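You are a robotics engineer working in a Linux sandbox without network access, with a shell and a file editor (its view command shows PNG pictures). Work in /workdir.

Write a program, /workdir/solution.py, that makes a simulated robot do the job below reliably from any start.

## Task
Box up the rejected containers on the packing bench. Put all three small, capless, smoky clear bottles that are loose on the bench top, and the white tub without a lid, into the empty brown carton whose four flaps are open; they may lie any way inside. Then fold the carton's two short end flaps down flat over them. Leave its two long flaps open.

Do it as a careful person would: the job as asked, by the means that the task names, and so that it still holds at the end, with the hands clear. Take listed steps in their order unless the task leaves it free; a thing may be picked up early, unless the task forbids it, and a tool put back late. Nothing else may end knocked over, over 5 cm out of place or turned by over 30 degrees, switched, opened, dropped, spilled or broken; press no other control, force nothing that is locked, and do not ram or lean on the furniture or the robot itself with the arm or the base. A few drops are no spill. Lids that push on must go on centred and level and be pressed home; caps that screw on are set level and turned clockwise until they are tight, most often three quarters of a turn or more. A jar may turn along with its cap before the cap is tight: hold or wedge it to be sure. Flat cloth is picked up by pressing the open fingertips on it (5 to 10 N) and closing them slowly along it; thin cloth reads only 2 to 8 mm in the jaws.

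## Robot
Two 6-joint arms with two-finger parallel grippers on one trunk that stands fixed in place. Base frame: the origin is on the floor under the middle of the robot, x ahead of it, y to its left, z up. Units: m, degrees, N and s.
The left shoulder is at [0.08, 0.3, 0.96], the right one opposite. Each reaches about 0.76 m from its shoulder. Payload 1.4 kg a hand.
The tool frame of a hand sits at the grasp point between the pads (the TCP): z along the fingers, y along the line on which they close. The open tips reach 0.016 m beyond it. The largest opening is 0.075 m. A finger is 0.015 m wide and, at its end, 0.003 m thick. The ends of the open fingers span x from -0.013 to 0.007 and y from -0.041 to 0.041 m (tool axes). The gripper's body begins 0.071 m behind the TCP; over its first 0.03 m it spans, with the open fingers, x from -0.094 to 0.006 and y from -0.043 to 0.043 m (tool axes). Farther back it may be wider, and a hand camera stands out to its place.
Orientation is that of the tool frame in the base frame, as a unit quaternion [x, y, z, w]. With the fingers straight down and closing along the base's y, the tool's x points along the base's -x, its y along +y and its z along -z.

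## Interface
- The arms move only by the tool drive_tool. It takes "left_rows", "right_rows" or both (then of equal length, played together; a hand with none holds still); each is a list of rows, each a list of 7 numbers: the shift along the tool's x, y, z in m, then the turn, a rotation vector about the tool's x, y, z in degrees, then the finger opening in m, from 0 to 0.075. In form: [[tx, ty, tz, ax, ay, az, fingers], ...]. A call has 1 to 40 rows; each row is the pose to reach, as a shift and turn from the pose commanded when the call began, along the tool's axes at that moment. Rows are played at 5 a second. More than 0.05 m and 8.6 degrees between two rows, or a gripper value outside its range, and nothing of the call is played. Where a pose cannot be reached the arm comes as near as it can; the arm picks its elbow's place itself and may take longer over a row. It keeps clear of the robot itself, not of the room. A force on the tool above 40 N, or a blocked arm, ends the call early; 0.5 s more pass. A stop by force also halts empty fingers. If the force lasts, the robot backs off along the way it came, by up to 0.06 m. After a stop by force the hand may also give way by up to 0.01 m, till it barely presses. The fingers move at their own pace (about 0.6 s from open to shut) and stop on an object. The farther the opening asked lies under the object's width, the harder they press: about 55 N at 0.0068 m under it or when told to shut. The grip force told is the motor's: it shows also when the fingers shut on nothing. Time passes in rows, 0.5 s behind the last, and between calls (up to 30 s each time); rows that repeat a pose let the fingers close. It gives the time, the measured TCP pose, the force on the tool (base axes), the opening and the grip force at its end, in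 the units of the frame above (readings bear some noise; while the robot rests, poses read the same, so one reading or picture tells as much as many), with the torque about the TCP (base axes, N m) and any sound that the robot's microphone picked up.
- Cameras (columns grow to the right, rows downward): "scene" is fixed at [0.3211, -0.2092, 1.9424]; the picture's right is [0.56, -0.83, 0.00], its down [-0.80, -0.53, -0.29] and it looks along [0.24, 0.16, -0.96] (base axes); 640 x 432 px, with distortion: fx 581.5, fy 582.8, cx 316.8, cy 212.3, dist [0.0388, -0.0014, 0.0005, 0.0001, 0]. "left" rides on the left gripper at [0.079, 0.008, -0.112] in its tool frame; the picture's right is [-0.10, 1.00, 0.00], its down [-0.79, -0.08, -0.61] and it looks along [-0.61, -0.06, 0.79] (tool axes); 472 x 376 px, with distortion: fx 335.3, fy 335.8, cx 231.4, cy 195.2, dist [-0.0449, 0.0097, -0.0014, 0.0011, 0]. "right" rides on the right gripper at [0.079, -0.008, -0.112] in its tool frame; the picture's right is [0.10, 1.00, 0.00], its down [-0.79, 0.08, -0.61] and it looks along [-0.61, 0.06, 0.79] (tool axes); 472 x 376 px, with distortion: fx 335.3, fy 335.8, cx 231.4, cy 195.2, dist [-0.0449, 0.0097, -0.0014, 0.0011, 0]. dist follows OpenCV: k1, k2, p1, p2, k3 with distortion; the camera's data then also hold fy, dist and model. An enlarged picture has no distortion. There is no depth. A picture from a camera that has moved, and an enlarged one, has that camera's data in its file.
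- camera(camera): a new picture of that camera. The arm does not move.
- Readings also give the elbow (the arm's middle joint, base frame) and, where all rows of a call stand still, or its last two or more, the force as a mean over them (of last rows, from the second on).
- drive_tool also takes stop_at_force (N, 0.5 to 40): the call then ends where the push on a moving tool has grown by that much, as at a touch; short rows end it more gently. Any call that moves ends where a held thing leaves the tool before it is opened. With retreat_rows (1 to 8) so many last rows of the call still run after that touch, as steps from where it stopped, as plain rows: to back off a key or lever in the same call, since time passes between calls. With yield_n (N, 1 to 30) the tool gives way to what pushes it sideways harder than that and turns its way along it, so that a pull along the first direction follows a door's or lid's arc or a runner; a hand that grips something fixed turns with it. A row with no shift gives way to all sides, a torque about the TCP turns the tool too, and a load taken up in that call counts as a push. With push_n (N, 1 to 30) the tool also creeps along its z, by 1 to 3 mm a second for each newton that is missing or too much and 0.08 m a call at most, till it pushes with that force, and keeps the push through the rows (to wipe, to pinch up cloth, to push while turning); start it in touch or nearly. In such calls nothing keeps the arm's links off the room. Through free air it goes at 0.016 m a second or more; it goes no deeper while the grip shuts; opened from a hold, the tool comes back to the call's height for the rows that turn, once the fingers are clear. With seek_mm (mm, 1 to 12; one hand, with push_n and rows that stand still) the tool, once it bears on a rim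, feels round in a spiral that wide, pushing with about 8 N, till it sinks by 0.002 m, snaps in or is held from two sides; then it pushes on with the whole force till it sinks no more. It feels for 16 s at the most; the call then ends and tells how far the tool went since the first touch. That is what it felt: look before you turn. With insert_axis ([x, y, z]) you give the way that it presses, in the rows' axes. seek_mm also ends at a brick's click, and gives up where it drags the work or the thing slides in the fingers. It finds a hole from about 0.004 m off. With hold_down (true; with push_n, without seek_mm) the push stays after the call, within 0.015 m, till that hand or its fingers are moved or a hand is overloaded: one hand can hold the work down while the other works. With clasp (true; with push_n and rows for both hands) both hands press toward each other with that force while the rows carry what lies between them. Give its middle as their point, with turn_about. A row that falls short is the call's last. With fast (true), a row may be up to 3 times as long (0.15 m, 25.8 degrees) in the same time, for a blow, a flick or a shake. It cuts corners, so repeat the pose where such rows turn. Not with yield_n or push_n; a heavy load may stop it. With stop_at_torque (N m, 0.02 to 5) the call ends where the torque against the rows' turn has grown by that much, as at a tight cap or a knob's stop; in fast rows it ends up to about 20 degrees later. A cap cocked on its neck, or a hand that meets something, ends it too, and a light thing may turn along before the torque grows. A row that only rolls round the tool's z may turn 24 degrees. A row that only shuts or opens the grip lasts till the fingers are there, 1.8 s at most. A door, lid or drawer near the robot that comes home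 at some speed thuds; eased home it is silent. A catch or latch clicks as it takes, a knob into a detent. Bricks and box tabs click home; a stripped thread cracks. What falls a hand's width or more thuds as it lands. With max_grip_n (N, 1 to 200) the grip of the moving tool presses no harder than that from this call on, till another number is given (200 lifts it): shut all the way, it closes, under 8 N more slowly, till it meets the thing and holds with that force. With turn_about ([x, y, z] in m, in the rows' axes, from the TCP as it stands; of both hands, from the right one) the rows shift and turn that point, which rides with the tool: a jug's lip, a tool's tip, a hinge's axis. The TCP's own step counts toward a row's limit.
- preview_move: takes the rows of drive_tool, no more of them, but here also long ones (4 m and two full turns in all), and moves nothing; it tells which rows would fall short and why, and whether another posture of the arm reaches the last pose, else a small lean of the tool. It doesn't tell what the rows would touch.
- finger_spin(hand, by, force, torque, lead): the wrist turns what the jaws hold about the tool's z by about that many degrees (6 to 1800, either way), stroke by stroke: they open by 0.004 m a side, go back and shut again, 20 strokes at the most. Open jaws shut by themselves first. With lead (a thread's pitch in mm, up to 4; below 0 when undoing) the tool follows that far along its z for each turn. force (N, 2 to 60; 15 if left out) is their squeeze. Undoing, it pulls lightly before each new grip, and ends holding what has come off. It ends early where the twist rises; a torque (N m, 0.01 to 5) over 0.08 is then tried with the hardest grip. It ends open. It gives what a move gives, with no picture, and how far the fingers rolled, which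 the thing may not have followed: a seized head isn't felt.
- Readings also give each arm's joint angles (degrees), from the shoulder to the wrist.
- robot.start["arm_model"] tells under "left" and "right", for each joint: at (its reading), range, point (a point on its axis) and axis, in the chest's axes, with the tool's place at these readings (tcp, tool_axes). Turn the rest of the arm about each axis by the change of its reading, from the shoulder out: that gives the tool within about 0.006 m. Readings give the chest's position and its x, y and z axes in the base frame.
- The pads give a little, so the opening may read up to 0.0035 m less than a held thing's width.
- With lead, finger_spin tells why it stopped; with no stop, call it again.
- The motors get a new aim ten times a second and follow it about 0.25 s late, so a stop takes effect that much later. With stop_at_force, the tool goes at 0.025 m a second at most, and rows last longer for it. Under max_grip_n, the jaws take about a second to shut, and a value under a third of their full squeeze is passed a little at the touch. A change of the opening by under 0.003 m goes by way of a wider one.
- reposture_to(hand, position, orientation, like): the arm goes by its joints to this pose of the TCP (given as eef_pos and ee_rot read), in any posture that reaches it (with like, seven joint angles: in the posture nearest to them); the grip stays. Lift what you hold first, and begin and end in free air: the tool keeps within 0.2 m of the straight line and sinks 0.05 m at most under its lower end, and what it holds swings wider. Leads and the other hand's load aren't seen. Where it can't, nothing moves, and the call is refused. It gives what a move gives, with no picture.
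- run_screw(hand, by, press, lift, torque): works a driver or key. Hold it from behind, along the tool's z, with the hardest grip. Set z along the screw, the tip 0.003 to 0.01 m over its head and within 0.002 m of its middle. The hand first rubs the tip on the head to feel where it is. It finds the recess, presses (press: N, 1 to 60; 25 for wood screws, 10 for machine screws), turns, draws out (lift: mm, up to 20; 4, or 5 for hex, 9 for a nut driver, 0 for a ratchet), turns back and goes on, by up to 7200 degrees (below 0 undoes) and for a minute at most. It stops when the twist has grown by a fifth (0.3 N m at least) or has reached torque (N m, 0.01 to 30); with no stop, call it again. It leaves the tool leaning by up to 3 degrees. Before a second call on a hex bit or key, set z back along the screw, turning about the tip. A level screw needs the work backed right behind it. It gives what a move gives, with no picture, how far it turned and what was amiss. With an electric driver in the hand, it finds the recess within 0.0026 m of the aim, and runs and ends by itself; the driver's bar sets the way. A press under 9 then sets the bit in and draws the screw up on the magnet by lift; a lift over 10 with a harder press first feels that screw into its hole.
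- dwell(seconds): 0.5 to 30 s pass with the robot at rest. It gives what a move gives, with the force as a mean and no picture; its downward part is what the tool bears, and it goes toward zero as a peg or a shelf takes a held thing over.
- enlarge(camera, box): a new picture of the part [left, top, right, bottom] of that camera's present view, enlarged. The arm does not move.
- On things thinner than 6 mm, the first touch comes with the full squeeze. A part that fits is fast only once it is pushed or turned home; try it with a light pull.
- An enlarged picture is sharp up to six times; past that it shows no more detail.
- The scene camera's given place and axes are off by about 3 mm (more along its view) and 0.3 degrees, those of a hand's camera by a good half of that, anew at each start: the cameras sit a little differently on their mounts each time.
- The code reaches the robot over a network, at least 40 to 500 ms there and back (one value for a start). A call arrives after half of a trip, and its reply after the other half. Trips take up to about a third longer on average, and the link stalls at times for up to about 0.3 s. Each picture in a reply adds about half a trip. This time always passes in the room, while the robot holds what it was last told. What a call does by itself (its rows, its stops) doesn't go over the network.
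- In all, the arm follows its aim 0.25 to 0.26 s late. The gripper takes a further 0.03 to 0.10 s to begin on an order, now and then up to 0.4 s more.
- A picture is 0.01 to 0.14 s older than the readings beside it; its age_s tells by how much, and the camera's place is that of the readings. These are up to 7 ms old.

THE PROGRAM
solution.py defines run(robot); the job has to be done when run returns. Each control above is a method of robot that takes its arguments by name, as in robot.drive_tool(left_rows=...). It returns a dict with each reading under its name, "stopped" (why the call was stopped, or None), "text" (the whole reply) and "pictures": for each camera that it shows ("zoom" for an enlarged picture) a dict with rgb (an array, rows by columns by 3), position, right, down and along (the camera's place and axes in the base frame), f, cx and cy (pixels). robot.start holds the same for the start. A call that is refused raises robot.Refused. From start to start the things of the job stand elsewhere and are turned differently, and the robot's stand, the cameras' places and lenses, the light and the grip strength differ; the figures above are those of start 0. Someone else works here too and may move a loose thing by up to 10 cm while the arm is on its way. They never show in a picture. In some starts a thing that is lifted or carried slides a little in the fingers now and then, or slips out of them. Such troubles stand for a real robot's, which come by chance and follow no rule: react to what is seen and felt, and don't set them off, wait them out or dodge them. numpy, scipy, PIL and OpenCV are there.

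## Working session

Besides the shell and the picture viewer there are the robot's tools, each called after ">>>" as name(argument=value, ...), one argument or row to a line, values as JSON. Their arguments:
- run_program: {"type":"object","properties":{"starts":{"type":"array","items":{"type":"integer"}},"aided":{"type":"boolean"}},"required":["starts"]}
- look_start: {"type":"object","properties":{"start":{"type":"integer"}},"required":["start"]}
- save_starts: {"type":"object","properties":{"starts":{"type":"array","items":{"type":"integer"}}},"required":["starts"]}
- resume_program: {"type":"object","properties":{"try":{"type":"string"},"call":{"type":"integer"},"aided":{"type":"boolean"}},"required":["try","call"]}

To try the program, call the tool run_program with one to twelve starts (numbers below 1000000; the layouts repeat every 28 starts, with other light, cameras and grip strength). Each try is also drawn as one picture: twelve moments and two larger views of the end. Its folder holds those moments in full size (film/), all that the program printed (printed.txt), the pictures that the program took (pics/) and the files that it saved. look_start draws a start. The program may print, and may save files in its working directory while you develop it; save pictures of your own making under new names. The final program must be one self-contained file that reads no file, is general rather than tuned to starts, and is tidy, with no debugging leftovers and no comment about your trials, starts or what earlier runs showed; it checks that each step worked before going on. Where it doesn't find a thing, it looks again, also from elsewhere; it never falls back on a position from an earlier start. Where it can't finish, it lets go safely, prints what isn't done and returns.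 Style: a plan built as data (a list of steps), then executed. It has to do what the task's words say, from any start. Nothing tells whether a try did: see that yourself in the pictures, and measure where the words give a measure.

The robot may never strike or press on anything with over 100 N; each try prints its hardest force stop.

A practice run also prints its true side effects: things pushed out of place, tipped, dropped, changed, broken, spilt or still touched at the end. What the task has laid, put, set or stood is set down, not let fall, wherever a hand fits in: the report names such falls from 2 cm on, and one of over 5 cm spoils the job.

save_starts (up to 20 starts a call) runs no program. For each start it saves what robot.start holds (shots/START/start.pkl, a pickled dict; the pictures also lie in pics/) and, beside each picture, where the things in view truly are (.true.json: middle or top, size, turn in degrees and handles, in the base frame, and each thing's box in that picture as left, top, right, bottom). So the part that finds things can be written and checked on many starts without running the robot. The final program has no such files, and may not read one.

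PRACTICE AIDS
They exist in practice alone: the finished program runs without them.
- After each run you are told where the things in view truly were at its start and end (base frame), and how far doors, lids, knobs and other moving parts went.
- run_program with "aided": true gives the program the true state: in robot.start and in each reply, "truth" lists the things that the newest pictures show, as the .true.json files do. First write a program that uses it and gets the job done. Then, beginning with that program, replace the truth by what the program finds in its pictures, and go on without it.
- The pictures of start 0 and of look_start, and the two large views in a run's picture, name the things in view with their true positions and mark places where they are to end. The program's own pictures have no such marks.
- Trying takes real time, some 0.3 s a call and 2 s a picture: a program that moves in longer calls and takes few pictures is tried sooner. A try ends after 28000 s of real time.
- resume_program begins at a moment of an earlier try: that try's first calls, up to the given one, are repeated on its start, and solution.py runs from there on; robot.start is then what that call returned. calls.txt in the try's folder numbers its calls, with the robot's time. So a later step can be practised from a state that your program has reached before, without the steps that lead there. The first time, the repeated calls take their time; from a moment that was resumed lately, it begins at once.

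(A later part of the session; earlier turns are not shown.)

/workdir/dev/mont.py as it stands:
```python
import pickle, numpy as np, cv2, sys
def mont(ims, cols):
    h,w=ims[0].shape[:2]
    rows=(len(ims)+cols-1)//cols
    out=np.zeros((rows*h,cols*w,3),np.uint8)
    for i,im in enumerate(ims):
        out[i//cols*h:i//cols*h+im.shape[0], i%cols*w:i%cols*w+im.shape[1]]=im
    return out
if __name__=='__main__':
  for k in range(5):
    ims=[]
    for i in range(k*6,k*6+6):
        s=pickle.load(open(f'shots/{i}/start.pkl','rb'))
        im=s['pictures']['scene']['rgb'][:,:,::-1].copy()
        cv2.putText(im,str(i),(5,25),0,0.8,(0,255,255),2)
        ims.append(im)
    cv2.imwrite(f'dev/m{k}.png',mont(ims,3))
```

```bash
cd /workdir; cat src/f_job.py src/z_dbg.py; cat dev/build.sh dev/common.py
```

```text
# ---------------------------------------------------------------- the job

TOTAL = sum(shape.count for shape in SHAPES.values())
# Places for the left hand's camera, in the carton's axes; those for the right hand are their mirror images.
SIGHTING_PLACES = [(-0.38, 0.10, 1.12), (-0.25, 0.20, 1.18), (-0.33, 0.30, 1.02), (-0.18, 0.40, 1.10),
                   (-0.08, 0.42, 1.02)]
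# Such places for a search, each with the point to look at.
LOOKOUTS = [((-0.20, 0.42, 1.08), (0.0, 0.22, 0.86)), ((-0.30, 0.35, 1.12), (0.0, 0.48, 0.86)),
            ((-0.15, 0.14, 1.24), (0.0, -0.02, 0.86))]


class Job:
    """What is known of the bench, and the steps of the job. A step raises Setback unless it has worked."""

    def __init__(self, robot):
        self.rig = Rig(robot)
        self.hands = list(self.rig.hands.values())
        self.carton, self.loose, self.packed, self.taken_from = None, [], [], None

    def obstacles(self, without=None):
        solids = [item.solid() for item in self.loose if item is not without]
        solids += [item.solid(-0.005) for item in self.packed]
        return solids + (self.carton.solids() if self.carton else [])

    def path_to(self, hand, q):
        return plan_path(hand.arm, hand.q, q, hand.body(), self.obstacles() + [BENCH, EQUIPMENT])

    def travel(self, hand, p, rot):
        self.rig.follow({hand: self.path_to(hand, hand.arm.joints(p, rot))})

    def rise(self, hand, most):
        """Lift the hand straight up, as far as there is room."""
        p, rot = hand.pose()
        points = p + np.linspace(0, most, 8)[:, None] * UP
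        gaps = hand.arm.gaps(points, rot, hand.body(), self.obstacles() + [BENCH])
        free = np.cumprod(gaps[1:] > min(gaps[0] - 0.003, 0.008)).sum()
        if free:
            self.rig.slide(hand, rot, points[free])

    def park(self):
        """Take the hands back from the bench, out of the scene camera's way."""
        goals = {hand: hand.nominal.joints(np.array([0.27, 0.4 * hand.arm.sign, 1.0]), tool_axes(0, 25))
                 for hand in self.hands}
        paths = {hand: self.path_to(hand, q) for hand, q in goals.items() if np.abs(hand.q - q).max() > 0.05}
        if paths:
            self.rig.follow(paths)

    def look_from(self, hand, eye, target):
        mirror, hand.opening = np.array([1, hand.arm.sign, 1]), 0.0
        eye, target = self.carton.world([eye * mirror, target * mirror])
        self.travel(hand, *viewpoint(hand.arm, eye, target, self.obstacles()))
        return self.rig.hand_view(hand)

    def follow_carton(self):
        """Check where the carton stands; returns the view of it and whether it has moved."""
        for guess in (self.carton, None):
            guess = guess or spot_carton(self.rig.scene_view(bench_part(-0.5, 0.5)))
            view = self.rig.scene_view(guess.corners())
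            carton, support = refine_carton(view, guess)
            if support > 0.5:
                moved = not self.carton or np.abs(carton.corners() - self.carton.corners()).max() > 0.007
                if moved:
                    self.packed = [item.moved(carton.origin - self.carton.origin) for item in self.packed]
                    self.carton = carton
                return view, moved
        raise Setback("the open carton is not in sight")

    def find_carton(self):
        self.park()
        self.follow_carton()

    def calibrate(self, hand):
        """Find the errors of an arm and its camera from views of the carton."""
        hand.correct(0 * ERROR_SPREAD)
        views, postures = zip(*[(self.look_from(hand, eye, (0, 0, 0.92)), hand.q) for eye in SIGHTING_PLACES])

        def model(params):
            corners = Carton(self.carton.state + np.r_[0, 0, 0, params[:4]]).corners()
            cameras = [hand.camera(q, params[4:]) for q in postures]
            return [(corners - position) @ axes for position, axes in cameras]

        self.park()
        if self.follow_carton()[1]:
            raise Setback("the carton was moved while the hand looked at it")
        params, support = fit_carton(views, model, np.r_[[1.5] * 4, ERROR_SPREAD], (25, 16, 10, 6, 4, 2.5, 1.5, 1.2))
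        if support.mean() < 0.4:
            raise Setback(f"the {hand.side} camera does not show the carton as expected")
        hand.correct(params[4:])
        self.carton = Carton(self.carton.state + np.r_[0, 0, 0, params[:4]])

    def file(self, found):
        """Sort what was found into loose and packed, and keep such known things as are out of sight now."""
        def merge(known, seen):
            known.sort(key=lambda item: -min([np.linalg.norm(item.centre - o.centre) for o in seen], default=1))
            for item in known:
                if missing(found)[item.kind] and missing(seen)[item.kind] > missing(known)[item.kind]:
                    seen.append(item)
                    found.append(item)
            return seen

        outside = [item for item in found if not self.carton.holds(item.centre)]
        self.packed = merge(self.packed, [item for item in found if item not in outside])
        self.loose = merge(self.loose, outside)

    def survey(self):
        """Find the containers with the scene camera, and look for any that are missing with the hands' cameras."""
        self.park()
        views, y = [self.follow_carton()[0]], self.carton.origin[1]
        views += [self.rig.scene_view(bench_part(y + 0.14 * sign, 0.6 * sign)) for sign in SIDES.values()]
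        self.file(find_items(views, self.carton, []))
        for eye, target in LOOKOUTS:
            for hand in self.hands:
                if missing(self.loose + self.packed):
                    view = self.look_from(hand, eye, target)
                    self.park()
                    self.file(find_items([view], self.carton, self.loose + self.packed))

    def choose_grasp(self):
        """The easiest grasp; a bottle bound for the carton's middle waits for those that have to pass over it."""
        options = []
        for item in self.loose:
            solids = self.obstacles(item) + [slab(max(EQUIPMENT_X, item.centre[0] + 0.06), EQUIPMENT_TOP)]
            for hand in self.hands:
                beside = self.carton.local(item.centre)[1] * hand.arm.sign
                if beside > -HALF_LENGTH:
                    options.append((hand, best_grasp(hand.arm, item, solids)))
        options = [(hand, grasp) for hand, grasp in options if grasp.score > -0.02]
        if not options:
            raise Setback("no further container is in sight and within reach")
        contested = len({hand for hand, grasp in options if grasp.item.kind == "bottle"}) > 1
        return max(options, key=lambda option: option[1].score - 0.02 * (
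            contested and option[1].item.kind == "bottle" and far_end_taken(option[0].arm, self.carton, self.packed)))

    def pick(self, hand, grasp):
        """Approach in stages, aiming anew at each, then grip and lift."""
        item, offset, ahead = grasp.item, grasp.p - grasp.item.centre, grasp.rot[:, 2]
        hand.opening = grasp.opening
        self.travel(hand, grasp.p - APPROACH * ahead, grasp.rot)
        for stage in ((APPROACH, APPROACH / 2), (APPROACH / 2, 0)):
            item = sight(self.rig.hand_view(hand), item, self.carton)
            self.rig.slide(hand, grasp.rot, *[item.centre + offset - back * ahead for back in stage])
        p, rot = hand.pose()
        self.rig.set_fingers(hand, 0.0)
        self.loose.remove(grasp.item)
        self.taken_from, hand.load = (p, rot), item.moved(-p @ rot, rot.T)
        hand.load.centre[1] = 0
        self.check_grip(hand)
        self.rig.slide(hand, grasp.rot, p + LIFT * UP)
        self.check_grip(hand)

    def check_grip(self, hand):
        if hand.width < 0.02:
            kind, hand.load = hand.load.kind, None
            raise Setback(f"the {kind} is not in the {hand.side} hand")

    def release(self, hand):
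        """Open the fingers, and return the thing that they held."""
        item, hand.load = hand.load.moved(*hand.pose()), None
        self.rig.set_fingers(hand, min(hand.width + RELEASE_GAP, WIDE_OPEN))
        return item

    def place(self, hand):
        """Carry the load towards the carton, check that it still stands there, and set the load down in it."""
        def way_in():
            p, rot = best_place(hand.arm, hand.load, min(hand.width + RELEASE_GAP, WIDE_OPEN), self.carton, self.packed)
            return p, rot, self.path_to(hand, hand.arm.joints(p + LIFT * UP, rot))

        p, rot, path = way_in()
        top = np.argmax(hand.arm.pose(path)[0][:, 2])
        self.rig.follow({hand: path[:top + 1]})
        self.check_grip(hand)
        if self.follow_carton()[1]:
            top, (p, rot, path) = 0, way_in()
        self.rig.follow({hand: path[top:]}, 1.5 * GENTLE)
        self.rig.slide(hand, rot, p)
        self.check_grip(hand)
        self.packed.append(self.release(hand))
        self.rise(hand, LIFT)

    def pack(self, count):
        """See to it that so many containers are in the carton."""
        if len(self.packed) < count:
            hand, grasp = self.choose_grasp()
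            self.pick(hand, grasp)
            self.place(hand)
            self.survey()
        if len(self.packed) < count:
            raise Setback("the container is not in the carton")

    def fold(self):
        """Lead both short flaps round their hinges with the shut fingertips, and check that they stay down."""
        arcs = {hand: folding_path(hand.arm, self.carton) for hand in self.hands}
        for hand in self.hands:
            hand.opening = 0.0
        self.rig.follow({hand: self.path_to(hand, arc[0]) for hand, arc in arcs.items()})
        self.rig.follow({hand: arc[:-8] for hand, arc in arcs.items()}, GENTLE)
        self.rig.follow({hand: arc[-8:] for hand, arc in arcs.items()}, GENTLE / 3)
        self.carton = Carton(np.r_[self.carton.state[:3], 5, 5, self.carton.angles[2:]])
        self.rig.follow({hand: arc[:len(arc) // 2:-1] for hand, arc in arcs.items()}, GENTLE)
        self.park()
        views = [self.rig.scene_view(self.carton.corners())]
        for hand in self.hands:
            views.append(self.look_from(hand, SIGHTING_PLACES[1], (0, 0, 0.92)))
            self.park()

    def recover(self):
        """Put back whatever a hand still holds, and withdraw the hands."""
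        for hand in self.hands:
            if hand.load is not None and hand.width > 0.02:
                p, rot = self.taken_from
                self.rise(hand, LIFT)
                self.travel(hand, p + LIFT * UP, rot)
                self.rig.slide(hand, rot, p)
                self.release(hand)
            hand.load = None
            if hand.pose()[0][0] > 0.35:
                self.rise(hand, 0.07)
        self.loose = []
        self.park()


Step = namedtuple("Step", "name action tries")


def build_plan(job):
    plan = [Step("find the carton", job.find_carton, 2)]
    plan += [Step(f"calibrate the {hand.side} arm", partial(job.calibrate, hand), 3) for hand in job.hands]
    plan += [Step("find the containers", job.survey, 2)]
    plan += [Step(f"pack container {n} of {TOTAL}", partial(job.pack, n), 6) for n in range(1, TOTAL + 1)]
    return plan + [Step("fold the short flaps", job.fold, 3)]


def carry_out(job, step, refused):
    """Try a step until it has worked; after a setback the hands let go and withdraw."""
    for attempt in range(step.tries):
        try:
            if attempt and step.name.startswith("pack"):
                job.survey()
            step.action()
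            return True
        except (Setback, refused) as setback:
            print(f"{step.name}: {setback}")
        for _ in range(3):
            try:
                job.recover()
                break
            except (Setback, refused) as setback:
                print(f"withdrawing: {setback}")
    return False


def run(robot):
    job = Job(robot)
    plan = build_plan(job)
    for index, step in enumerate(plan):
        if not carry_out(job, step, robot.Refused):
            print("Not done:", "; ".join(step.name for step in plan[index:]))
            return
    print("The containers are in the carton and its short flaps are down.")


# ================================================================ practice logging
import pickle, time, traceback
np.set_printoptions(precision=1, suppress=True, linewidth=220)
LOG, NOTES, TRUTH, CLOCK = [], [], {}, [0]
def say(*a): NOTES.append('%6.1f ' % CLOCK[0] + ' '.join(map(str, a)))
def hp(R):
    z = R[:, 2]; return '%d/%d' % (round(float(bearing(z))), round(np.degrees(np.arccos(-z[2]))))
def truth_items():
    return [t for t in TRUTH.get('last', []) if 'bottle' in t['name'] or 'tub' in t['name']]
def versus(item):
    c = [t for t in truth_items() if item.kind in t['name']]
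    s = '%s%s%s' % (item.kind[0], '' if item.upright else '~', (item.centre[:2] * 1e3).round().astype(int).tolist())
    if not c: return s
    t = min(c, key=lambda t: np.linalg.norm(item.centre - t['centre']))
    return s + 'e%s' % ((item.centre - t['centre']) * 1e3).round().astype(int).tolist() + (' tilt%d' % t['tilt'] if t['tilt'] > 3 else '')
class Spy:
    def __init__(self, robot): self.robot, self.start, self.Refused = robot, robot.start, robot.Refused
    def __getattr__(self, name):
        def call(**kw):
            try: r = getattr(self.robot, name)(**kw)
            except self.Refused as e: say('REFUSED', name, e); raise
            CLOCK[0] = r.get('t', CLOCK[0])
            if r.get('truth') and r.get('pictures'): TRUTH['last'] = r['truth']
            extra = [l for l in r['text'].split('\n') if any(w in l for w in ('reach', 'sound', 'short', 'heard')) and 'flap' not in l]
            if r.get('stopped') or extra: say('STOP', name, r.get('stopped'), extra)
            return r
        return call
def wrap(cls, name, after):
    inner = getattr(cls, name)
    def outer(self, *a, **k):
        out = inner(self, *a, **k); after(self, out, *a, **k); return out
    setattr(cls, name, outer)
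def wrapf(name, after):
    inner = globals()[name]
    def outer(*a, **k):
        t = time.process_time(); out = inner(*a, **k); after(out, *a, **k)
        if time.process_time() - t > 4: say('SLOW', name, round(time.process_time() - t, 1))
        return out
    globals()[name] = outer
_View = View.__init__
def _init(self, picture, position, axes): _View(self, picture, position, axes); self.picture = picture
View.__init__ = _init
def keep(self, view, what):
    pic = dict(view.picture); pic['rgb'] = cv2.imencode('.png', np.asarray(pic['rgb']))[1]
    LOG.append(dict(t=CLOCK[0], cam=what.side if isinstance(what, Hand) else 'scene', step=TRUTH.get('step'), pic=pic, position=view.position, axes=view.axes,
                    clear=np.packbits(view.clear), bench=self.bench[what.side if isinstance(what, Hand) else 'scene'], truth=TRUTH.get('last'), carton=JOB[0].carton and JOB[0].carton.state,
                    q=what.q if isinstance(what, Hand) else None, width=what.width if isinstance(what, Hand) else None))
wrap(Rig, 'hand_view', keep); wrap(Rig, 'scene_view', keep)
def followed(self, out, paths, step=None):
    for hand, path in paths.items():
        e = (hand.pose()[0] - hand.arm.pose(path[-1])[0]) * 1e3
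        TRUTH.setdefault('track', []).append((hand.side, hand.q, path[-1], hand.aim, hand.load is not None))
        if np.linalg.norm(e) > 4: say('  track', hand.side, e, np.degrees(hand.q - path[-1]))
wrap(Rig, 'follow', followed)
wrap(Rig, 'set_fingers', lambda self, out, hand, opening: say('  fingers', round(opening, 3), hand.width))
wrap(Job, 'calibrate', lambda self, out, hand: say('calib', np.degrees(hand.errors[:6]), hand.errors[6:9] * 1e3, np.degrees(hand.errors[9:12]), hand.errors[12:] * 1e3, self.carton.angles))
def surveyed(self, out):
    c = [t for t in TRUTH.get('last', []) if t['name'] == 'bench carton']
    say('survey', 'carton', self.carton.origin[:2] * 1e3, round(self.carton.yaw, 1), 'e', c and (self.carton.origin - c[0]['centre'])[:2] * 1e3, 'loose', *map(versus, self.loose), 'packed', *map(versus, self.packed))
wrap(Job, 'survey', surveyed)
wrap(Job, 'choose_grasp', lambda self, out: say('grasp', out[0].side, versus(out[1].item), hp(out[1].rot), 'score %.0f' % (out[1].score * 1e3)))
wrap(Job, 'release', lambda self, out, hand: say('  released at', self.carton.local(out.centre) * 1e3, 'tilt %.0f' % np.degrees(np.arccos(out.axis[2])), hp(hand.pose()[1])))
wrap(Job, 'follow_carton', lambda self, out: out[1] and say('  carton now', self.carton.state * [1e3, 1e3, 1, 1, 1, 1, 1]))
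wrapf('fit_carton', lambda out, views, *a: (len(views) > 1 or out[1][0] < 0.62) and say('  support', (out[1] * 100).round()))
wrapf('sight', lambda out, view, item, carton: say('  sight', (out.centre - item.centre) * 1e3, '%.2f' % likeness([view], out.kind, out.centre[None], out.axis[None])[0]))
wrapf('best_item', lambda out, views, kind, carton, places, lying: TRUTH.setdefault('scores', []).append('%s%s%.2f' % (kind[0], '~' * lying, out[1])))
wrapf('find_items', lambda out, *a: say('  scores', *TRUTH.pop('scores', [])))
def planned(path, arm, start, goal, hand, solids):
    g = arm.clearance(path, hand, solids).min()
    if g < 0.01: say('  path gap %.0f' % (g * 1e3))
wrapf('plan_path', planned)
_carry_out, _Job, _print, JOB = carry_out, Job.__init__, print, []
def _job(self, robot): _Job(self, robot); JOB.append(self)
Job.__init__ = _job
def carry_out(job, step, refused):
    TRUTH['step'] = step.name
    return _carry_out(job, step, refused)
def print(*a): say('PRINT', *a); _print(*a)
_run = run
def run(robot):
    try: _run(Spy(robot))
    except Exception: say(traceback.format_exc()); _print(traceback.format_exc()[-600:])
    finally:
        say('flaps', [(t['name'][13:], t['now']) for t in TRUTH.get('last', []) if 'bench carton ' in t['name'] and 'now' in t])
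        open('notes.txt', 'w').write('\n'.join(NOTES) + '\n'); pickle.dump(dict(log=LOG, track=TRUTH.get('track')), open('log.pkl', 'wb'))
cd /workdir; if [ "$1" = dbg ]; then cat src/[a-y]_*.py src/z_dbg.py $2 > solution.py; else cat src/[a-y]_*.py > solution.py; fi; python3 -c "import ast;ast.parse(open('solution.py').read())"; cat src/[a-y]_*.py | awk 'length>120{print NR": "length}'; cat src/[a-y]_*.py | wc -l
import sys,pickle,glob,time,json,os; sys.path.insert(0,'dev')
for f in sorted(glob.glob('src/[a-y]_*.py')): exec(compile(open(f).read(),f,'exec'))
from mont import mont
np.set_printoptions(precision=2,suppress=True,linewidth=200)
def is_item(t): return 'bottle' in t['name'] or 'tub' in t['name']
def kind_of(t): return 'bottle' if 'bottle' in t['name'] else 'tub'
def load_layout(i):
    th={}
    for c in ['scene','left','right']:
        for t in json.load(open(f'shots/{i}/pics/000_{c}.true.json'))['things']: th[(t['name'],tuple(t['centre']))]=t
    return list(th.values())
def from_truth(th):
    c=[t for t in th if t['name']=='bench carton'][0]; fl=(103,100,109,106) if c['yaw']<0 else (100,103,106,109)
    return Carton([*c['centre'][:2],c['yaw']%180-90,*fl]),[Item(kind_of(t),t['centre']) for t in th if is_item(t)]
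def draw_item(im,v,it,col=(0,255,0),k=1):
    h,r,a,_=contour_marks(it.kind)[:,:,None]; aside=unit(np.cross(unit(it.centre-v.position),it.axis)); away=np.cross(it.axis,aside)
    for u in v.project(it.centre+h*it.axis+r*(np.cos(np.radians(a))*aside+np.sin(np.radians(a))*away)): cv2.circle(im,tuple((((u+.5)*k-.5)*16).round().astype(int)),14,col,-1,cv2.LINE_AA,4)
def load_run(run): return pickle.load(open(run+'/log.pkl','rb'))['log']
def remake(e):
    pic=dict(e['pic']); pic['rgb']=cv2.imdecode(pic['rgb'],1); v=View(pic,e['position'],e['axes'])
    v.clear=np.unpackbits(e['clear'])[:v.clear.size].reshape(v.clear.shape); v.classify(e['bench']); return v
def image(v):
    im=(np.exp(np.dstack([v.colour[...,2]-v.colour[...,1],v.colour[...,2],v.colour[...,2]+v.colour[...,0]]))-6).clip(0,255).astype(np.uint8).copy(); im[v.clear==0]//=2; return im
def true_items(e):
    return [Item(kind_of(t),t['centre']) for t in e['truth'] or [] if is_item(t) and t['tilt']<5]
```

```bash
cd /workdir; cat src/c_vision.py; cat dev/look.py dev/t3.py
```

```text
# ---------------------------------------------------------------- seeing

# Colours are logarithms: of red over green, of green over blue, and of green.
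BENCH_COLOUR = np.array([0.03, 0.1, 4.9])
LEAST_LIKENESS = {"bottle": 0.35, "tub": 0.4}
LYING_HANDICAP = {"bottle": 0.05, "tub": 0.15}


def read(image, pixels):
    """The image's values at any array of pixel positions; zero outside the image."""
    count = pixels.size // 2
    rows = np.resize(pixels.astype(np.float32), (count // 1024 + 1, 1024, 2))
    values = cv2.remap(image, rows, None, cv2.INTER_LINEAR)
    return values.reshape(-1, *image.shape[2:])[:count].reshape(pixels.shape[:-1] + image.shape[2:])


def camera_pose(picture):
    axes = np.c_[picture["right"], picture["down"], picture["along"]]
    return np.array(picture["position"], float), Rotation.from_matrix(axes).as_matrix()


class View:
    """An undistorted picture, the pose of its camera, and maps of what it shows."""

    def __init__(self, picture, position, axes):
        self.position, self.axes = position, axes
        self.focal = np.array([picture["f"], picture.get("fy", picture["f"])])
        self.centre = np.array([picture["cx"], picture["cy"]])
        rgb = np.asarray(picture["rgb"], np.float32)
        self.size = rgb.shape[1::-1]
        if picture.get("dist") is not None:
            lens = np.vstack([np.c_[np.diag(self.focal), self.centre], UP])
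            maps = cv2.initUndistortRectifyMap(lens, np.array(picture["dist"]), None, lens, self.size, cv2.CV_32FC1)
            rgb = cv2.remap(rgb, *maps, cv2.INTER_LINEAR, borderMode=cv2.BORDER_REPLICATE)
        red, green, blue = np.moveaxis(np.log(cv2.GaussianBlur(rgb, (0, 0), 0.8) + 6), -1, 0)
        self.colour = np.dstack([red - green, green - blue, green])
        self.clear = np.ones(green.shape, np.uint8)
        self.amber = self.cardboard = self.pale = self.bright_line = self.edges = self.depth = None

    def local(self, points):
        return (points - self.position) @ self.axes

    def pixels(self, local):
        return self.centre + self.focal * local[..., :2] / np.maximum(local[..., 2:], 0.01)

    def project(self, points):
        return self.pixels(self.local(points))

    def cover(self, spheres):
        """A mask of the convex hull of the spheres."""
        ring = np.radians(np.arange(0, 360, 30))
        rims = self.local(spheres[:, None, :3]) + spheres[:, None, 3:] * np.c_[np.cos(ring), np.sin(ring), 0 * ring]
        hull = cv2.convexHull(self.pixels(rims).reshape(-1, 2).round().astype(np.int32))
        return cv2.fillConvexPoly(np.zeros_like(self.clear), hull, 1) > 0

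    def bench_colour(self):
        """The colour of the bare bench top, or None if too little of it shows."""
        x, y = grid(np.arange(0.55, 0.73, 0.01), np.arange(-0.6, 0.6, 0.01))
        pixels = self.project(np.c_[x, y, 0 * x + BENCH_Z])
        colours = read(self.colour, pixels)[read(self.clear, pixels) > 0]
        colours = colours[(np.abs(colours - BENCH_COLOUR) < [0.14, 0.14, 1.2]).all(1)]
        return np.median(colours, 0) if len(colours) > 40 else None

    def classify(self, bench):
        """Map cardboard and amber by their colour against the bench's, and edges by their doubled direction."""
        red, yellow, light = np.moveaxis(self.colour - bench, -1, 0)
        self.amber = ramp(red, 0.08, 0.2) * ramp(light - 2 * red, -1.3, -1.6)
        self.cardboard = ramp(red + yellow, 0.08, 0.3) * ramp(yellow - red, 0.32, 0.2) * (1 - self.amber)
        self.pale = ramp(np.hypot(red, yellow), 0.25, 0.13) * ramp(light, -1.1, -0.7)
        brighter = cv2.morphologyEx(light - red - yellow, cv2.MORPH_TOPHAT, np.ones((7, 7)))
        self.bright_line = cv2.GaussianBlur(ramp(brighter, 0.03, 0.1) * ramp(light, -0.6, -0.3), (0, 0), 1.0)
        dx, dy = (cv2.Sobel(self.colour, cv2.CV_32F, *order, scale=1 / 8) for order in ((1, 0), (0, 1)))
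        xx, yy, xy = (cv2.GaussianBlur(dot(a, b), (0, 0), 1.0) for a, b in ((dx, dx), (dy, dy), (dx, dy)))
        self.edges = cv2.GaussianBlur(np.dstack([xx - yy, 2 * xy]) / (xx + yy + 0.015 ** 2)[..., None], (0, 0), 1.0)

    def limit(self, solids):
        """Note how far each pixel sees before one of the boxes is in the way."""
        across = (np.dstack(np.meshgrid(*(np.arange(1, n, 3) for n in self.size))) - self.centre) / self.focal
        rays = across @ self.axes.T[:2] + self.axes[:, 2]
        depth = np.min([solid.ray_depth(self.position, rays) for solid in solids], 0).astype(np.float32)
        self.depth = cv2.resize(cv2.erode(depth, None), self.size, interpolation=cv2.INTER_NEAREST) * self.clear

    def hide(self, item):
        self.depth[self.cover(item.spheres() + [0, 0, 0, 0.002])] = 0

    def sees(self, points):
        local = self.local(points)
        return (local[..., 2] > 0.03) & (local[..., 2] < read(self.depth, self.pixels(local).round()))

    def edge_match(self, points, tangents):
        """From -1 to 1, how well the picture's edges run along the tangents at the points."""
        pixels = self.project(points)
        dx, dy = np.moveaxis(unit(self.project(points + 1e-4 * tangents) - pixels + 1e-9), -1, 0)
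        return -dot(read(self.edges, pixels), np.stack([dx * dx - dy * dy, 2 * dx * dy], -1))


def outline(view, boxes):
    """Points along the joint outline of boxes: as weights of the boxes' corners, and their outward normals."""
    covered, corners = np.zeros_like(view.clear), np.vstack(boxes)
    pixels, single = view.pixels(corners), np.eye(len(corners))
    weights, normals = [], []
    for first in range(0, len(corners), 8):
        hull = first + cv2.convexHull(pixels[first:first + 8].astype(np.float32), returnPoints=False)[:, 0]
        cv2.fillConvexPoly(covered, (16 * pixels[hull]).round().astype(np.int32), 1, shift=4)
        following = np.roll(hull, -1)
        sides = pixels[following] - pixels[hull]
        walked = np.r_[0, np.cumsum(np.linalg.norm(sides, axis=1))]
        share, side = np.modf(np.interp(np.arange(0.5, walked[-1], 4), walked, np.arange(len(walked))))
        side, share = side.astype(int), share[:, None]
        weights.append((1 - share) * single[hull[side]] + share * single[following[side]])
        normals.append(unit(sides[side])[:, ::-1] * [1, -1])
    weights, normals = np.vstack(weights), np.vstack(normals)
    pixels = view.pixels(weights @ corners)
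    shown = (read(covered, pixels + 2.5 * normals) == 0) & (read(view.clear, pixels) > 0)
    return weights[shown], normals[shown]


def fit_carton(views, model, spread, widths):
    """Find the parameters, about zero with the given spread, that lay the carton's outline on its edges.

    The model gives the carton's corners in each camera's axes. Each outline point is drawn to the cardboard edges
    near it, within a width in pixels that shrinks. Also returns how well each view bears the outline out, 0 to 1.
    """
    count = len(spread)
    params = np.zeros(count)
    for width in widths:
        steps = np.arange(-int(4 * width) - 2, int(4 * width) + 3.0)
        shapes = np.array([model(p * spread) for p in params + np.vstack([np.zeros(count), 0.01 * np.eye(count)])])
        slopes, edges, owners = [], [], []
        for k, view in enumerate(views):
            weights, normals = outline(view, shapes[0, k])
            pixels = view.pixels(weights @ shapes[:, k].reshape(count + 1, -1, 3))
            across = pixels[0][:, None] + normals[:, None] * steps[:, None]
            profile, clear = read(view.cardboard, across), read(view.clear, across)
            edges.append(np.maximum(profile[:, :-4] - profile[:, 4:], 0) ** 2 * clear[:, :-4] * clear[:, 4:])
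            slopes.append(100 * dot(pixels[1:] - pixels[0], normals).T)
            owners += [k] * len(normals)
        slopes, edges, steps, change = np.vstack(slopes), np.vstack(edges), steps[2:-2], np.zeros(count)
        for _ in range(8):
            near = edges * np.exp(-0.5 * ((steps - (slopes @ change)[:, None]) / width) ** 2)
            mass = near.sum(1) + 1e-9
            trust = mass / (mass + 0.5)
            pull = slopes.T * trust / (4 * width ** 2)
            change = np.linalg.solve(pull @ slopes + np.eye(count), pull @ (near @ steps / mass) - params)
        params = params + change
    return params * spread, np.bincount(owners, trust, len(views)) / (np.bincount(owners, None, len(views)) + 10)


def spot_carton(view):
    """Roughly where a patch of cardboard of the open carton's size lies on the bench."""
    x, y, yaw = grid(np.arange(0.5, 0.74, 0.01), np.arange(-0.3, 0.31, 0.01), np.arange(-25, 26, 5))
    u, v = grid(np.linspace(-1, 1, 7), np.linspace(-1, 1, 9))
    border = np.maximum(np.abs(u), np.abs(v)) == 1
    inner = np.c_[u * (HALF_WIDTH + 0.01), v * (HALF_LENGTH + 0.005), 0 * u + BENCH_Z + 0.16]
    outer = np.c_[u * (HALF_WIDTH + 0.055), v * (HALF_LENGTH + 0.045), 0 * u + BENCH_Z + 0.16][border]
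    inside, outside = (read(view.cardboard, view.project(np.c_[x, y, 0 * x][:, None] + points @ turn("z", -yaw)))
                       for points in (inner, outer))
    best = np.argmax(2 * inside.mean(1) - outside.mean(1))
    return Carton([x[best], y[best], yaw[best], 102, 102, 107, 107])


def refine_carton(view, guess):
    spread = np.array([0.015, 0.015, 4, 4, 4, 4, 4])
    change, support = fit_carton([view], lambda p: [view.local(Carton(guess.state + p).corners())], spread,
                                 (12, 8, 5, 3, 2, 1.2, 1.2))
    return Carton(guess.state + change), support[0]


def contour_marks(kind):
    """Points on a container's contour, as rows of height, radius, angle round it and whether it is on a rim."""
    shape = SHAPES[kind]
    top = shape.length / 2
    shoulder = top - (0.03 if kind == "bottle" else 0.008)
    marks = [(top, shape.mouth_radius - 0.001, angle, 1) for angle in range(0, 360, 20)]
    marks += [(0.002 - top, shape.radius - 0.002, angle, 1) for angle in range(210, 331, 24)]
    marks += [(z, shape.radius - 0.0005, angle, 0) for z in np.linspace(0.008 - top, shoulder, 6) for angle in (0, 180)]
    if kind == "bottle":
        marks += [(z, shape.mouth_radius, angle, 0) for z in (top - 0.003, top - 0.008) for angle in (0, 180)]
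        marks += [(shoulder + 0.002, shape.radius - 0.001, angle, 1) for angle in range(30, 151, 30)]
    return np.array(marks).T


def likeness(views, kind, centres, axes):
    """From -1 to 1, how well the views show such a container at each of the poses."""
    height, radius, angle, on_rim = contour_marks(kind)[:, :, None]
    cos, sin = np.cos(np.radians(angle)), np.sin(np.radians(angle))
    total, seen = np.zeros(len(centres)), np.zeros(len(centres))
    for view in views:
        ray = unit(centres - view.position)[:, None]
        aside = unit(np.cross(ray, axes[:, None]) + 1e-9)
        away = np.cross(axes[:, None], aside)
        rim = radius * (cos * aside + sin * away)
        points = centres[:, None] + height * axes[:, None] + rim
        tangents = np.where(on_rim, cos * away - sin * aside, np.cross(aside, ray))
        within, match = view.project(0.7 * points + 0.3 * centres[:, None]), view.edge_match(points, tangents)
        if kind == "bottle":
            match = 0.6 * match + 0.6 * read(view.amber, within) - 0.2
        else:
            mouth = read(view.bright_line, view.project(points)) - read(view.bright_line, within) - 0.3
            mouth *= (height[:, 0] == height.max()) * ramp(-dot(ray, axes[:, None]), 0.1, 0.5)
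            match = 0.8 * match + 0.6 * mouth + read(view.pale, within) - 1
        visible = view.sees(points)
        total += (match * visible).mean(1)
        seen += visible.mean(1)
    return total / (seen + 0.25)


def resting(kind, carton, x, y, heading=None):
    """Centres and axes of containers on the bench or the carton's floor, upright or lying towards heading."""
    shape = SHAPES[kind]
    u, v, _ = np.abs(carton.local(np.c_[x, y, 0 * x])).T
    ground = np.where((u < HALF_WIDTH) & (v < HALF_LENGTH), FLOOR_Z, BENCH_Z)
    if heading is None:
        return np.c_[x, y, ground + shape.length / 2], np.tile(UP, (len(x), 1))
    return np.c_[x, y, ground + shape.radius], turn("z", heading)[:, :, 0]


def best_item(views, kind, carton, places, lying):
    """The pose, at or near one of the places, that looks most like such a container, and its likeness."""
    poses = np.vstack([places.T, np.zeros(len(places))])
    offsets = [grid([0], [0], np.arange(0, 360, 15) if lying else [0])]
    offsets += [grid(*[step * np.arange(-2, 3)] * 2, [-2e3 * step, 0, 2e3 * step] if lying else [0])
                for step in (0.003, 0.001)]
    for offset, keep in zip(offsets, (30, 5, 1)):
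        poses = (poses[:, :, None] + offset[:, None]).reshape(3, -1)
        centres, axes = resting(kind, carton, poses[0], poses[1], poses[2] if lying else None)
        scores = np.concatenate([likeness(views, kind, centres[k:k + 4000], axes[k:k + 4000])
                                 for k in range(0, len(centres), 4000)])
        best = np.argsort(-scores)[:keep]
        poses = poses[:, best]
    return Item(kind, centres[best[0]], axes[best[0]], not lying), scores[best[0]]


def find_items(views, carton, known):
    """The known containers and the further ones that the views show, on the bench or in the carton."""
    items = list(known)
    for view in views:
        view.limit(carton.solids())
        for item in known:
            view.hide(item)
    for kind in missing(known).elements():
        shape, best, best_score = SHAPES[kind], None, LEAST_LIKENESS[kind]
        for lying, step in ((False, 0.005), (True, 0.008)):
            places = grid(np.arange(0.47, 0.87, step), np.arange(-0.7, 0.7, step)).T
            centres = resting(kind, carton, *places.T, 0 * places[:, 0] if lying else None)[0]
            free = np.min([s.distance(centres) for s in carton.solids()[:4] + [i.solid() for i in items]], 0)
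            hints = [view.sees(centres) * (read(cv2.dilate(view.amber, None, iterations=6), view.project(centres))
                                           if kind == "bottle" else 1) for view in views]
            places = places[(free > 0.7 * shape.radius) & (np.max(hints, 0) > 0.5)]
            if len(places) and best_score < 0.55:
                item, score = best_item(views, kind, carton, places, lying)
                score -= lying * LYING_HANDICAP[kind]
                if score > best_score:
                    best, best_score = item, score
        if best is not None:
            items.append(best)
            for view in views:
                view.hide(best)
    return items


def sight(view, item, carton):
    """The container where a view from close by shows it, about where it is expected."""
    view.limit(carton.solids())
    ray = unit(item.centre - view.position)
    aside = unit(np.cross(ray, UP))
    axes, best = np.array([aside, np.cross(aside, ray), ray]), np.zeros(3)
    for step, counts in ((0.0015, (12, 8, 0)), (0.0006, (3, 3, 7))):
        shifts = best + grid(*[np.arange(-count, count + 1) for count in counts]).T * [step, step, 0.002]
        scores = likeness([view], item.kind, item.centre + shifts @ axes, np.tile(item.axis, (len(shifts), 1)))
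        best = shifts[np.argmax(scores - 200 * dot(shifts, shifts))]
    if scores.max() < 0.33:
        raise Setback(f"the {item.kind} is no longer where it was")
    return item.moved(best @ axes)
exec(open('dev/common.py').read())
# usage: run t0 t1 [cams]
ims=[]; a=sys.argv[1:]
while a:
  run,t0,t1,cams=a[:4]; a=a[4:]
  for e in load_run(glob.glob('runs/*'+run)[-1]):
    if float(t0)<=e['t']<=float(t1) and e['cam'][0] in cams:
        v=remake(e); im=image(v)
        for it in true_items(e):
            if v.local(it.centre)[2]>0.05: draw_item(im,v,it)
        if e['cam']!='scene': im=im[::-1,::-1].copy()
        k=min(472/im.shape[1],376/im.shape[0]); im=cv2.resize(im,None,fx=k,fy=k,interpolation=cv2.INTER_AREA); pad=np.zeros((376,472,3),np.uint8); pad[:im.shape[0],:im.shape[1]]=im
        cv2.putText(pad,'%s %s %.0f'%(run,e['cam'],e['t']),(5,20),0,0.6,(0,255,255),1); ims.append(pad)
cv2.imwrite('dev/v.png',mont(ims[:12],min(4,len(ims))))
exec(open('dev/common.py').read())
def hp(R):
    z=R[:,2]; return '%d/%d'%(round(float(bearing(z))),round(np.degrees(np.arccos(-z[2]))))
ARMS={s:Arm(s) for s in SIDES}
for i in map(int,sys.argv[1:]):
  C,loose=from_truth(load_layout(i)); packed=[]; t=time.time(); out=''
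  try:
    while loose:
        side=lambda it:"left" if C.local(it.centre)[1]>0 else "right"
        S=lambda it:C.solids()+[k.solid(-0.005*(k in packed)) for k in loose+packed if k is not it]+[slab(max(0.76,it.centre[0]+0.06),0.935)]
        G=[best_grasp(ARMS[side(it)],it,S(it)) for it in loose]
        wait=lambda g:g.item.kind=='bottle' and slot(g.arm,'bottle',C,packed)[0]<-0.02 and len({side(k) for k in loose if k.kind=='bottle'})>1
        g=max(G,key=lambda g:g.score-0.02*wait(g)); it=g.item; a=g.arm; park=a.joints(np.array([0.27,0.4*a.sign,1.0]),tool_axes(10*a.sign,25))
        op=min(0.075,held_width(it)+0.018); load=it.moved(-g.p@g.rot,g.rot.T); p,R,gap=best_place(a,load,op,C,packed)
        c=p+R@load.centre; drop=a.lowest(a.joints(p,R),load.spheres())-FLOOR_Z; c[2]=FLOOR_Z+it.shape.length/2
        gg=a.gaps(g.p[None],g.rot[None],a.hand(g.opening),S(it))[0]
        out+=' | %s%s %2d %s>%2d %s d%d t%d'%(a.side[0],it.kind[0],min(gg*1e3,99),hp(g.rot),gap*1e3,(C.local(c)[:2]*1e3).round().astype(int).tolist(),drop*1e3,np.degrees(np.arccos((R@load.axis)[2])))
        for q0,q1,H,ob in((park,a.joints(g.p-APPROACH*g.rot[:,2],g.rot),a.hand(g.opening),[it.solid()]),(a.joints(g.p+LIFT*UP,g.rot),a.joints(p+LIFT*UP,R),np.r_[a.hand(held_width(it)),load.spheres()],[]),(a.joints(p+LIFT*UP,R),park,a.hand(op),[Item(it.kind,c).solid(-0.005)])):
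            path=plan_path(a,q0,q1,H,S(it)[:-1]+[BENCH]+ob); out+=' %d'%(1e3*a.clearance(path,H,C.solids()).min())
        loose.remove(it); packed.append(Item(it.kind,c))
    for a in ARMS.values():
        q=folding_path(a,C); out+=' F%d'%(1e3*a.clearance(q,a.hand(0),C.flaps()[2:]).min())
  except Setback as e: out+=str(e)
  print(i,out.replace(', ',','),'%.0fs'%(time.time()-t),flush=True)
```

```bash
cd /workdir; cat runs/008_start24/notes.txt | cut -c1-200; ls runs/008_start24
```

```text
   4.6   carton now [635.7  44.   -8.6  99.7 103.1 105.6 108.9]
  19.3   track left [0.9 0.3 5.2] [ 0.  -1.1  0.9 -1.1  0.  -0.1]
  23.6   support [71. 72. 72. 72. 67.]
  23.6 calib [-0.6 -0.1  0.7 -2.6  2.8  0.6] [-14.1   0.3   2.1] [ 0.1 -0.   0. ] [ 0.7 -0.4 -1.4] [100.  102.8 105.5 108.3]
  32.1   track right [-0.6 -0.7 -6.1] [-0.   0.1  1.2 -0.2 -0.1 -0.1]
  44.5   support [64. 64. 55. 49. 40.]
  44.5 calib [ 0.8  0.1 -0.6 -2.5 -0.8 -3.3] [-16.5   2.2   0.8] [ 0.2 -0.2 -0.1] [-2.5  1.   0.9] [100.3 103.  106.  108.3]
  44.5   scores b0.69 b0.60 b0.59 t0.74
  44.5 survey carton [635.7  44. ] -8.6 e [-3.3  3. ] loose b[583, -424]e[-3, -1, 0] b[707, -279]e[-2, 0, 0] b[733, 359]e[-7, 4, 0] t[592, 321]e[-4, 3, -1] packed
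  44.5 grasp right b[707, -279]e[-2, 0, 0] 0/58 score 22
  51.5   sight [0.3 6.  1.4] 0.49
  53.9   sight [ 0.3 -0.6  0.9] 0.51
  58.5   fingers 0.0 0.0332
  60.5   track right [ -2.1   1.  -10.3] [ 0.1  0.5  0.8 -0.3 -0.1  0.1]
  71.3   track right [-1.8 -2.4 -6.4] [-0.1 -0.6  2.  -0.4  0.   0. ]
  73.3   track right [-4.  -0.7 -4.9] [ 0.1 -0.5  1.4  0.2 -0.  -0.1]
  74.3   fingers 0.051 0.0512
  74.3   released at [-26.4  29.9 873.1] tilt 5 65/63
  76.2   track right [-0.8  0.  -7.8] [ 0.   0.2  0.9 -0.5  0.1 -0. ]
  85.2   scores b0.75 b0.69 b0.59 t0.74
  85.2 survey carton [635.7  44. ] -8.6 e [-3.3  3. ] loose b[582, -423]e[-4, 0, 0] b[733, 359]e[-7, 4, 0] t[592, 321]e[-4, 3, -1] packed b[620, 77]e[-5, 5, 0]
  85.2 grasp left t[592, 321]e[-4, 3, -1] 0/58 score 22
  91.2   sight [2.3 1.4 0.4] 0.56
  93.4   sight [ 2.1 -0.1 -0. ] 0.58
  97.6   fingers 0.0 0.06
  99.4   track left [-1.   0.4 -5.9] [ 0.1  0.5  0.4 -0.3 -0.2 -0. ]
 110.0   track left [ -1.6   0.5 -10.2] [-0.   0.1  1.5 -0.5  0.1 -0. ]
 113.0   fingers 0.075 0.075
 113.0   released at [ 44.3  -1.  878.9] tilt 6 -48/60
 114.8   track left [-0.4 -0.3 -5.8] [-0.1  0.1  0.9 -0.6  0.   0.3]
 123.5   scores b0.75 b0.69 b0.60 t0.65
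 123.5 survey carton [635.7  44. ] -8.6 e [-3.3  3. ] loose b[583, -423]e[-3, 0, 0] b[733, 359]e[-7, 4, 0] packed b[620, 77]e[-5, 5, 0] t[676, 42]e[-3, 2, -1]
 123.5 grasp left b[733, 359]e[-7, 4, 0] 5/58 score 22
 130.3   sight [0.9 1.5 2.8] 0.52
 132.6   sight [2.1 0.7 0. ] 0.56
 137.3   fingers 0.0 0.0324
 139.1   track left [-0.2 -0.1 -4.2] [-0.   0.9 -1.2  0.9  0.1 -0.1]
 150.1 PRINT pack container 3 of 4: a move ended early: the arm was held back
 160.2   track left [-3.   1.1 -3.4] [ 0.1 -1.   2.3 -0.8 -0.  -0. ]
 163.5   fingers 0.05 0.0504
 163.5   released at [ 51.1 325.5 864.7] tilt 0 5/58
 165.5   track left [ -1.1  -0.2 -10.7] [ 0.   0.4  1.  -0.5 -0.  -0.1]
 171.3   scores b0.75 b0.69 b0.60 t0.66
 171.3 survey carton [635.7  44. ] -8.6 e [-3.3  3. ] loose b[583, -424]e[-3, -1, 0] b[732, 357]e[-7, 4, 0] packed b[620, 77]e[-5, 5, 0] t[676, 42]e[-3, 2, -1]
 171.3 grasp left b[732, 357]e[-7, 4, 0] 5/58 score 22
 178.0   track left [-0.2  1.5  4.2] [ 0.1 -0.3 -0.4  0.6  0.1 -0. ]
 178.0   sight [0.7 0.9 2. ] 0.52
 180.3   sight [2.3 0.1 0.9] 0.57
 185.1   fingers 0.0 0.0324
 186.9   track left [ 0.8  0.6 -5.1] [ 0.   1.6 -2.5  1.4  0.   0. ]
 191.4   track left [-1.   1.2  5. ] [ 0.1  1.2 -3.5  2.3 -0.1  0.1]
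 197.6   track left [-1.9  1.4 -6.8] [ 0.   0.1  0.7  0.2  0.1 -0. ]
 201.2   fingers 0.05 0.05
 201.2   released at [-14.4 -86.  874.9] tilt 10 -68/56
 211.6   scores b0.77 b0.75 b0.69 t0.66
 211.6 survey carton [635.7  44. ] -8.6 e [-3.3  3. ] loose b[583, -424]e[-3, -1, 0] packed b[614, -33]e[-4, 3, 0] b[621, 76]e[-4, 4, 0] t[676, 42]e[-3, 2, -1]
 211.6 grasp right b[583, -424]e[-3, -1, 0] -15/58 score 22
 217.3   track right [ 2.  -1.7  7.8] [-0.2 -0.5 -0.6  0.3  0.1 -0.2]
 217.3   sight [4.6 5.1 3.2] 0.55
 219.9   sight [ 1.5 -0.9 -1.4] 0.58
 224.5   fingers 0.0 0.0328
 226.3   track right [-0.8  0.3 -5.4] [ 0.1  0.5  0.2 -0.1 -0.3 -0. ]
 226.3   path gap -3
 240.2   track right [ 9.1 -5.1 18.1] [-0.6 -1.1 -0.2 -1.4 -0.7  0.2]
 243.0   track right [11.8 -3.4 43.4] [-0.5 -2.6 -1.9 -0.2 -1.1  1.3]
 244.0   fingers 0.051 0.0508
 244.0   released at [-16.6  -6.7 913.6] tilt 3 36/58
 246.0 PRINT pack container 4 of 4: the right arm has no clear way
 249.5   track right [-0.7 -0.3 -4.1] [ 0.  -0.1  0.9 -0.6 -0.1 -0. ]
 249.5 PRINT withdrawing: the right arm has no clear way
 252.9 PRINT withdrawing: the right arm has no clear way
 256.3   path gap -18
 263.4   carton now [626.   57.3  -2.2 100.2 126.2  93.4 108.9]
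 263.4   scores b0.74 b0.74 b0.72 t0.61
 263.4 survey carton [626.   57.3] -2.2 e [-4.   2.3] loose packed b[610, 88]e[-3, 3, 0] b[613, -21]e[-4, 3, 0] b[616, 32]e[-3, 4, 0] t[667, 60]e[-3, 2, -1]
 263.4   path gap 9
 270.5   track left [-2.2 -1.7  5.4] [-0.1 -0.7  0.1  0.4 -0.2  0.1]
 274.7 PRINT fold the short flaps: a move ended early: the arm was held back
 278.0   track right [  2.5 -35.3 -26.9] [-2.3  1.6  0.1  2.8 -3.6 -0.2]
 278.0   path gap -3
 278.0   path gap -3
 285.1   path gap 9
 290.4   track left [ 2.1 -0.5  3.6] [-0.1  0.4 -1.3  0.1  0.1 -0.2]
 294.6 PRINT fold the short flaps: a move ended early: the arm was held back
 297.7   track right [ 0.5 -1.9 -4.1] [-0.1  0.2  0.2 -0.  -0.3  0. ]
 297.7   path gap 4
 297.7   path gap 7
 306.1   path gap 9
 311.6   track right [ 2.2 -1.2  4.2] [-0.1  0.  -0.8  0.3 -0.1 -0.4]
 316.0   track left [  0.3   2.1 -10.9] [ 0.3  0.   2.3 -1.5 -0.3  0.2]
 316.0   track right [ 6.5 -4.3 24.8] [-0.6 -1.3 -1.3 -0.7  0.4  0.3]
 322.6 STOP drive_tool None ['heard: thud']
 322.6   track left [ 6.4 -2.  11. ] [-0.  -0.1 -1.4 -0.8 -0.2 -0. ]
 322.6   track right [0.7 3.1 6.4] [ 0.2 -0.3 -0.3 -0.3  0.1  0.2]
 326.3 PRINT fold the short flaps: a move ended early: the arm was held back
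 330.9   track left [-3.2  0.2 -6.1] [ 0.  -0.5  2.2 -0.5 -0.1  0.3]
 333.4   path gap 0
 339.4 PRINT Not done: fold the short flaps
 339.4 flaps [('first short flap', 100.0), ('second short flap', 127.8), ('first long flap', 78.5)]
calls.txt
film
film.png
log.pkl
notes.txt
pics
printed.txt
solution.py
```

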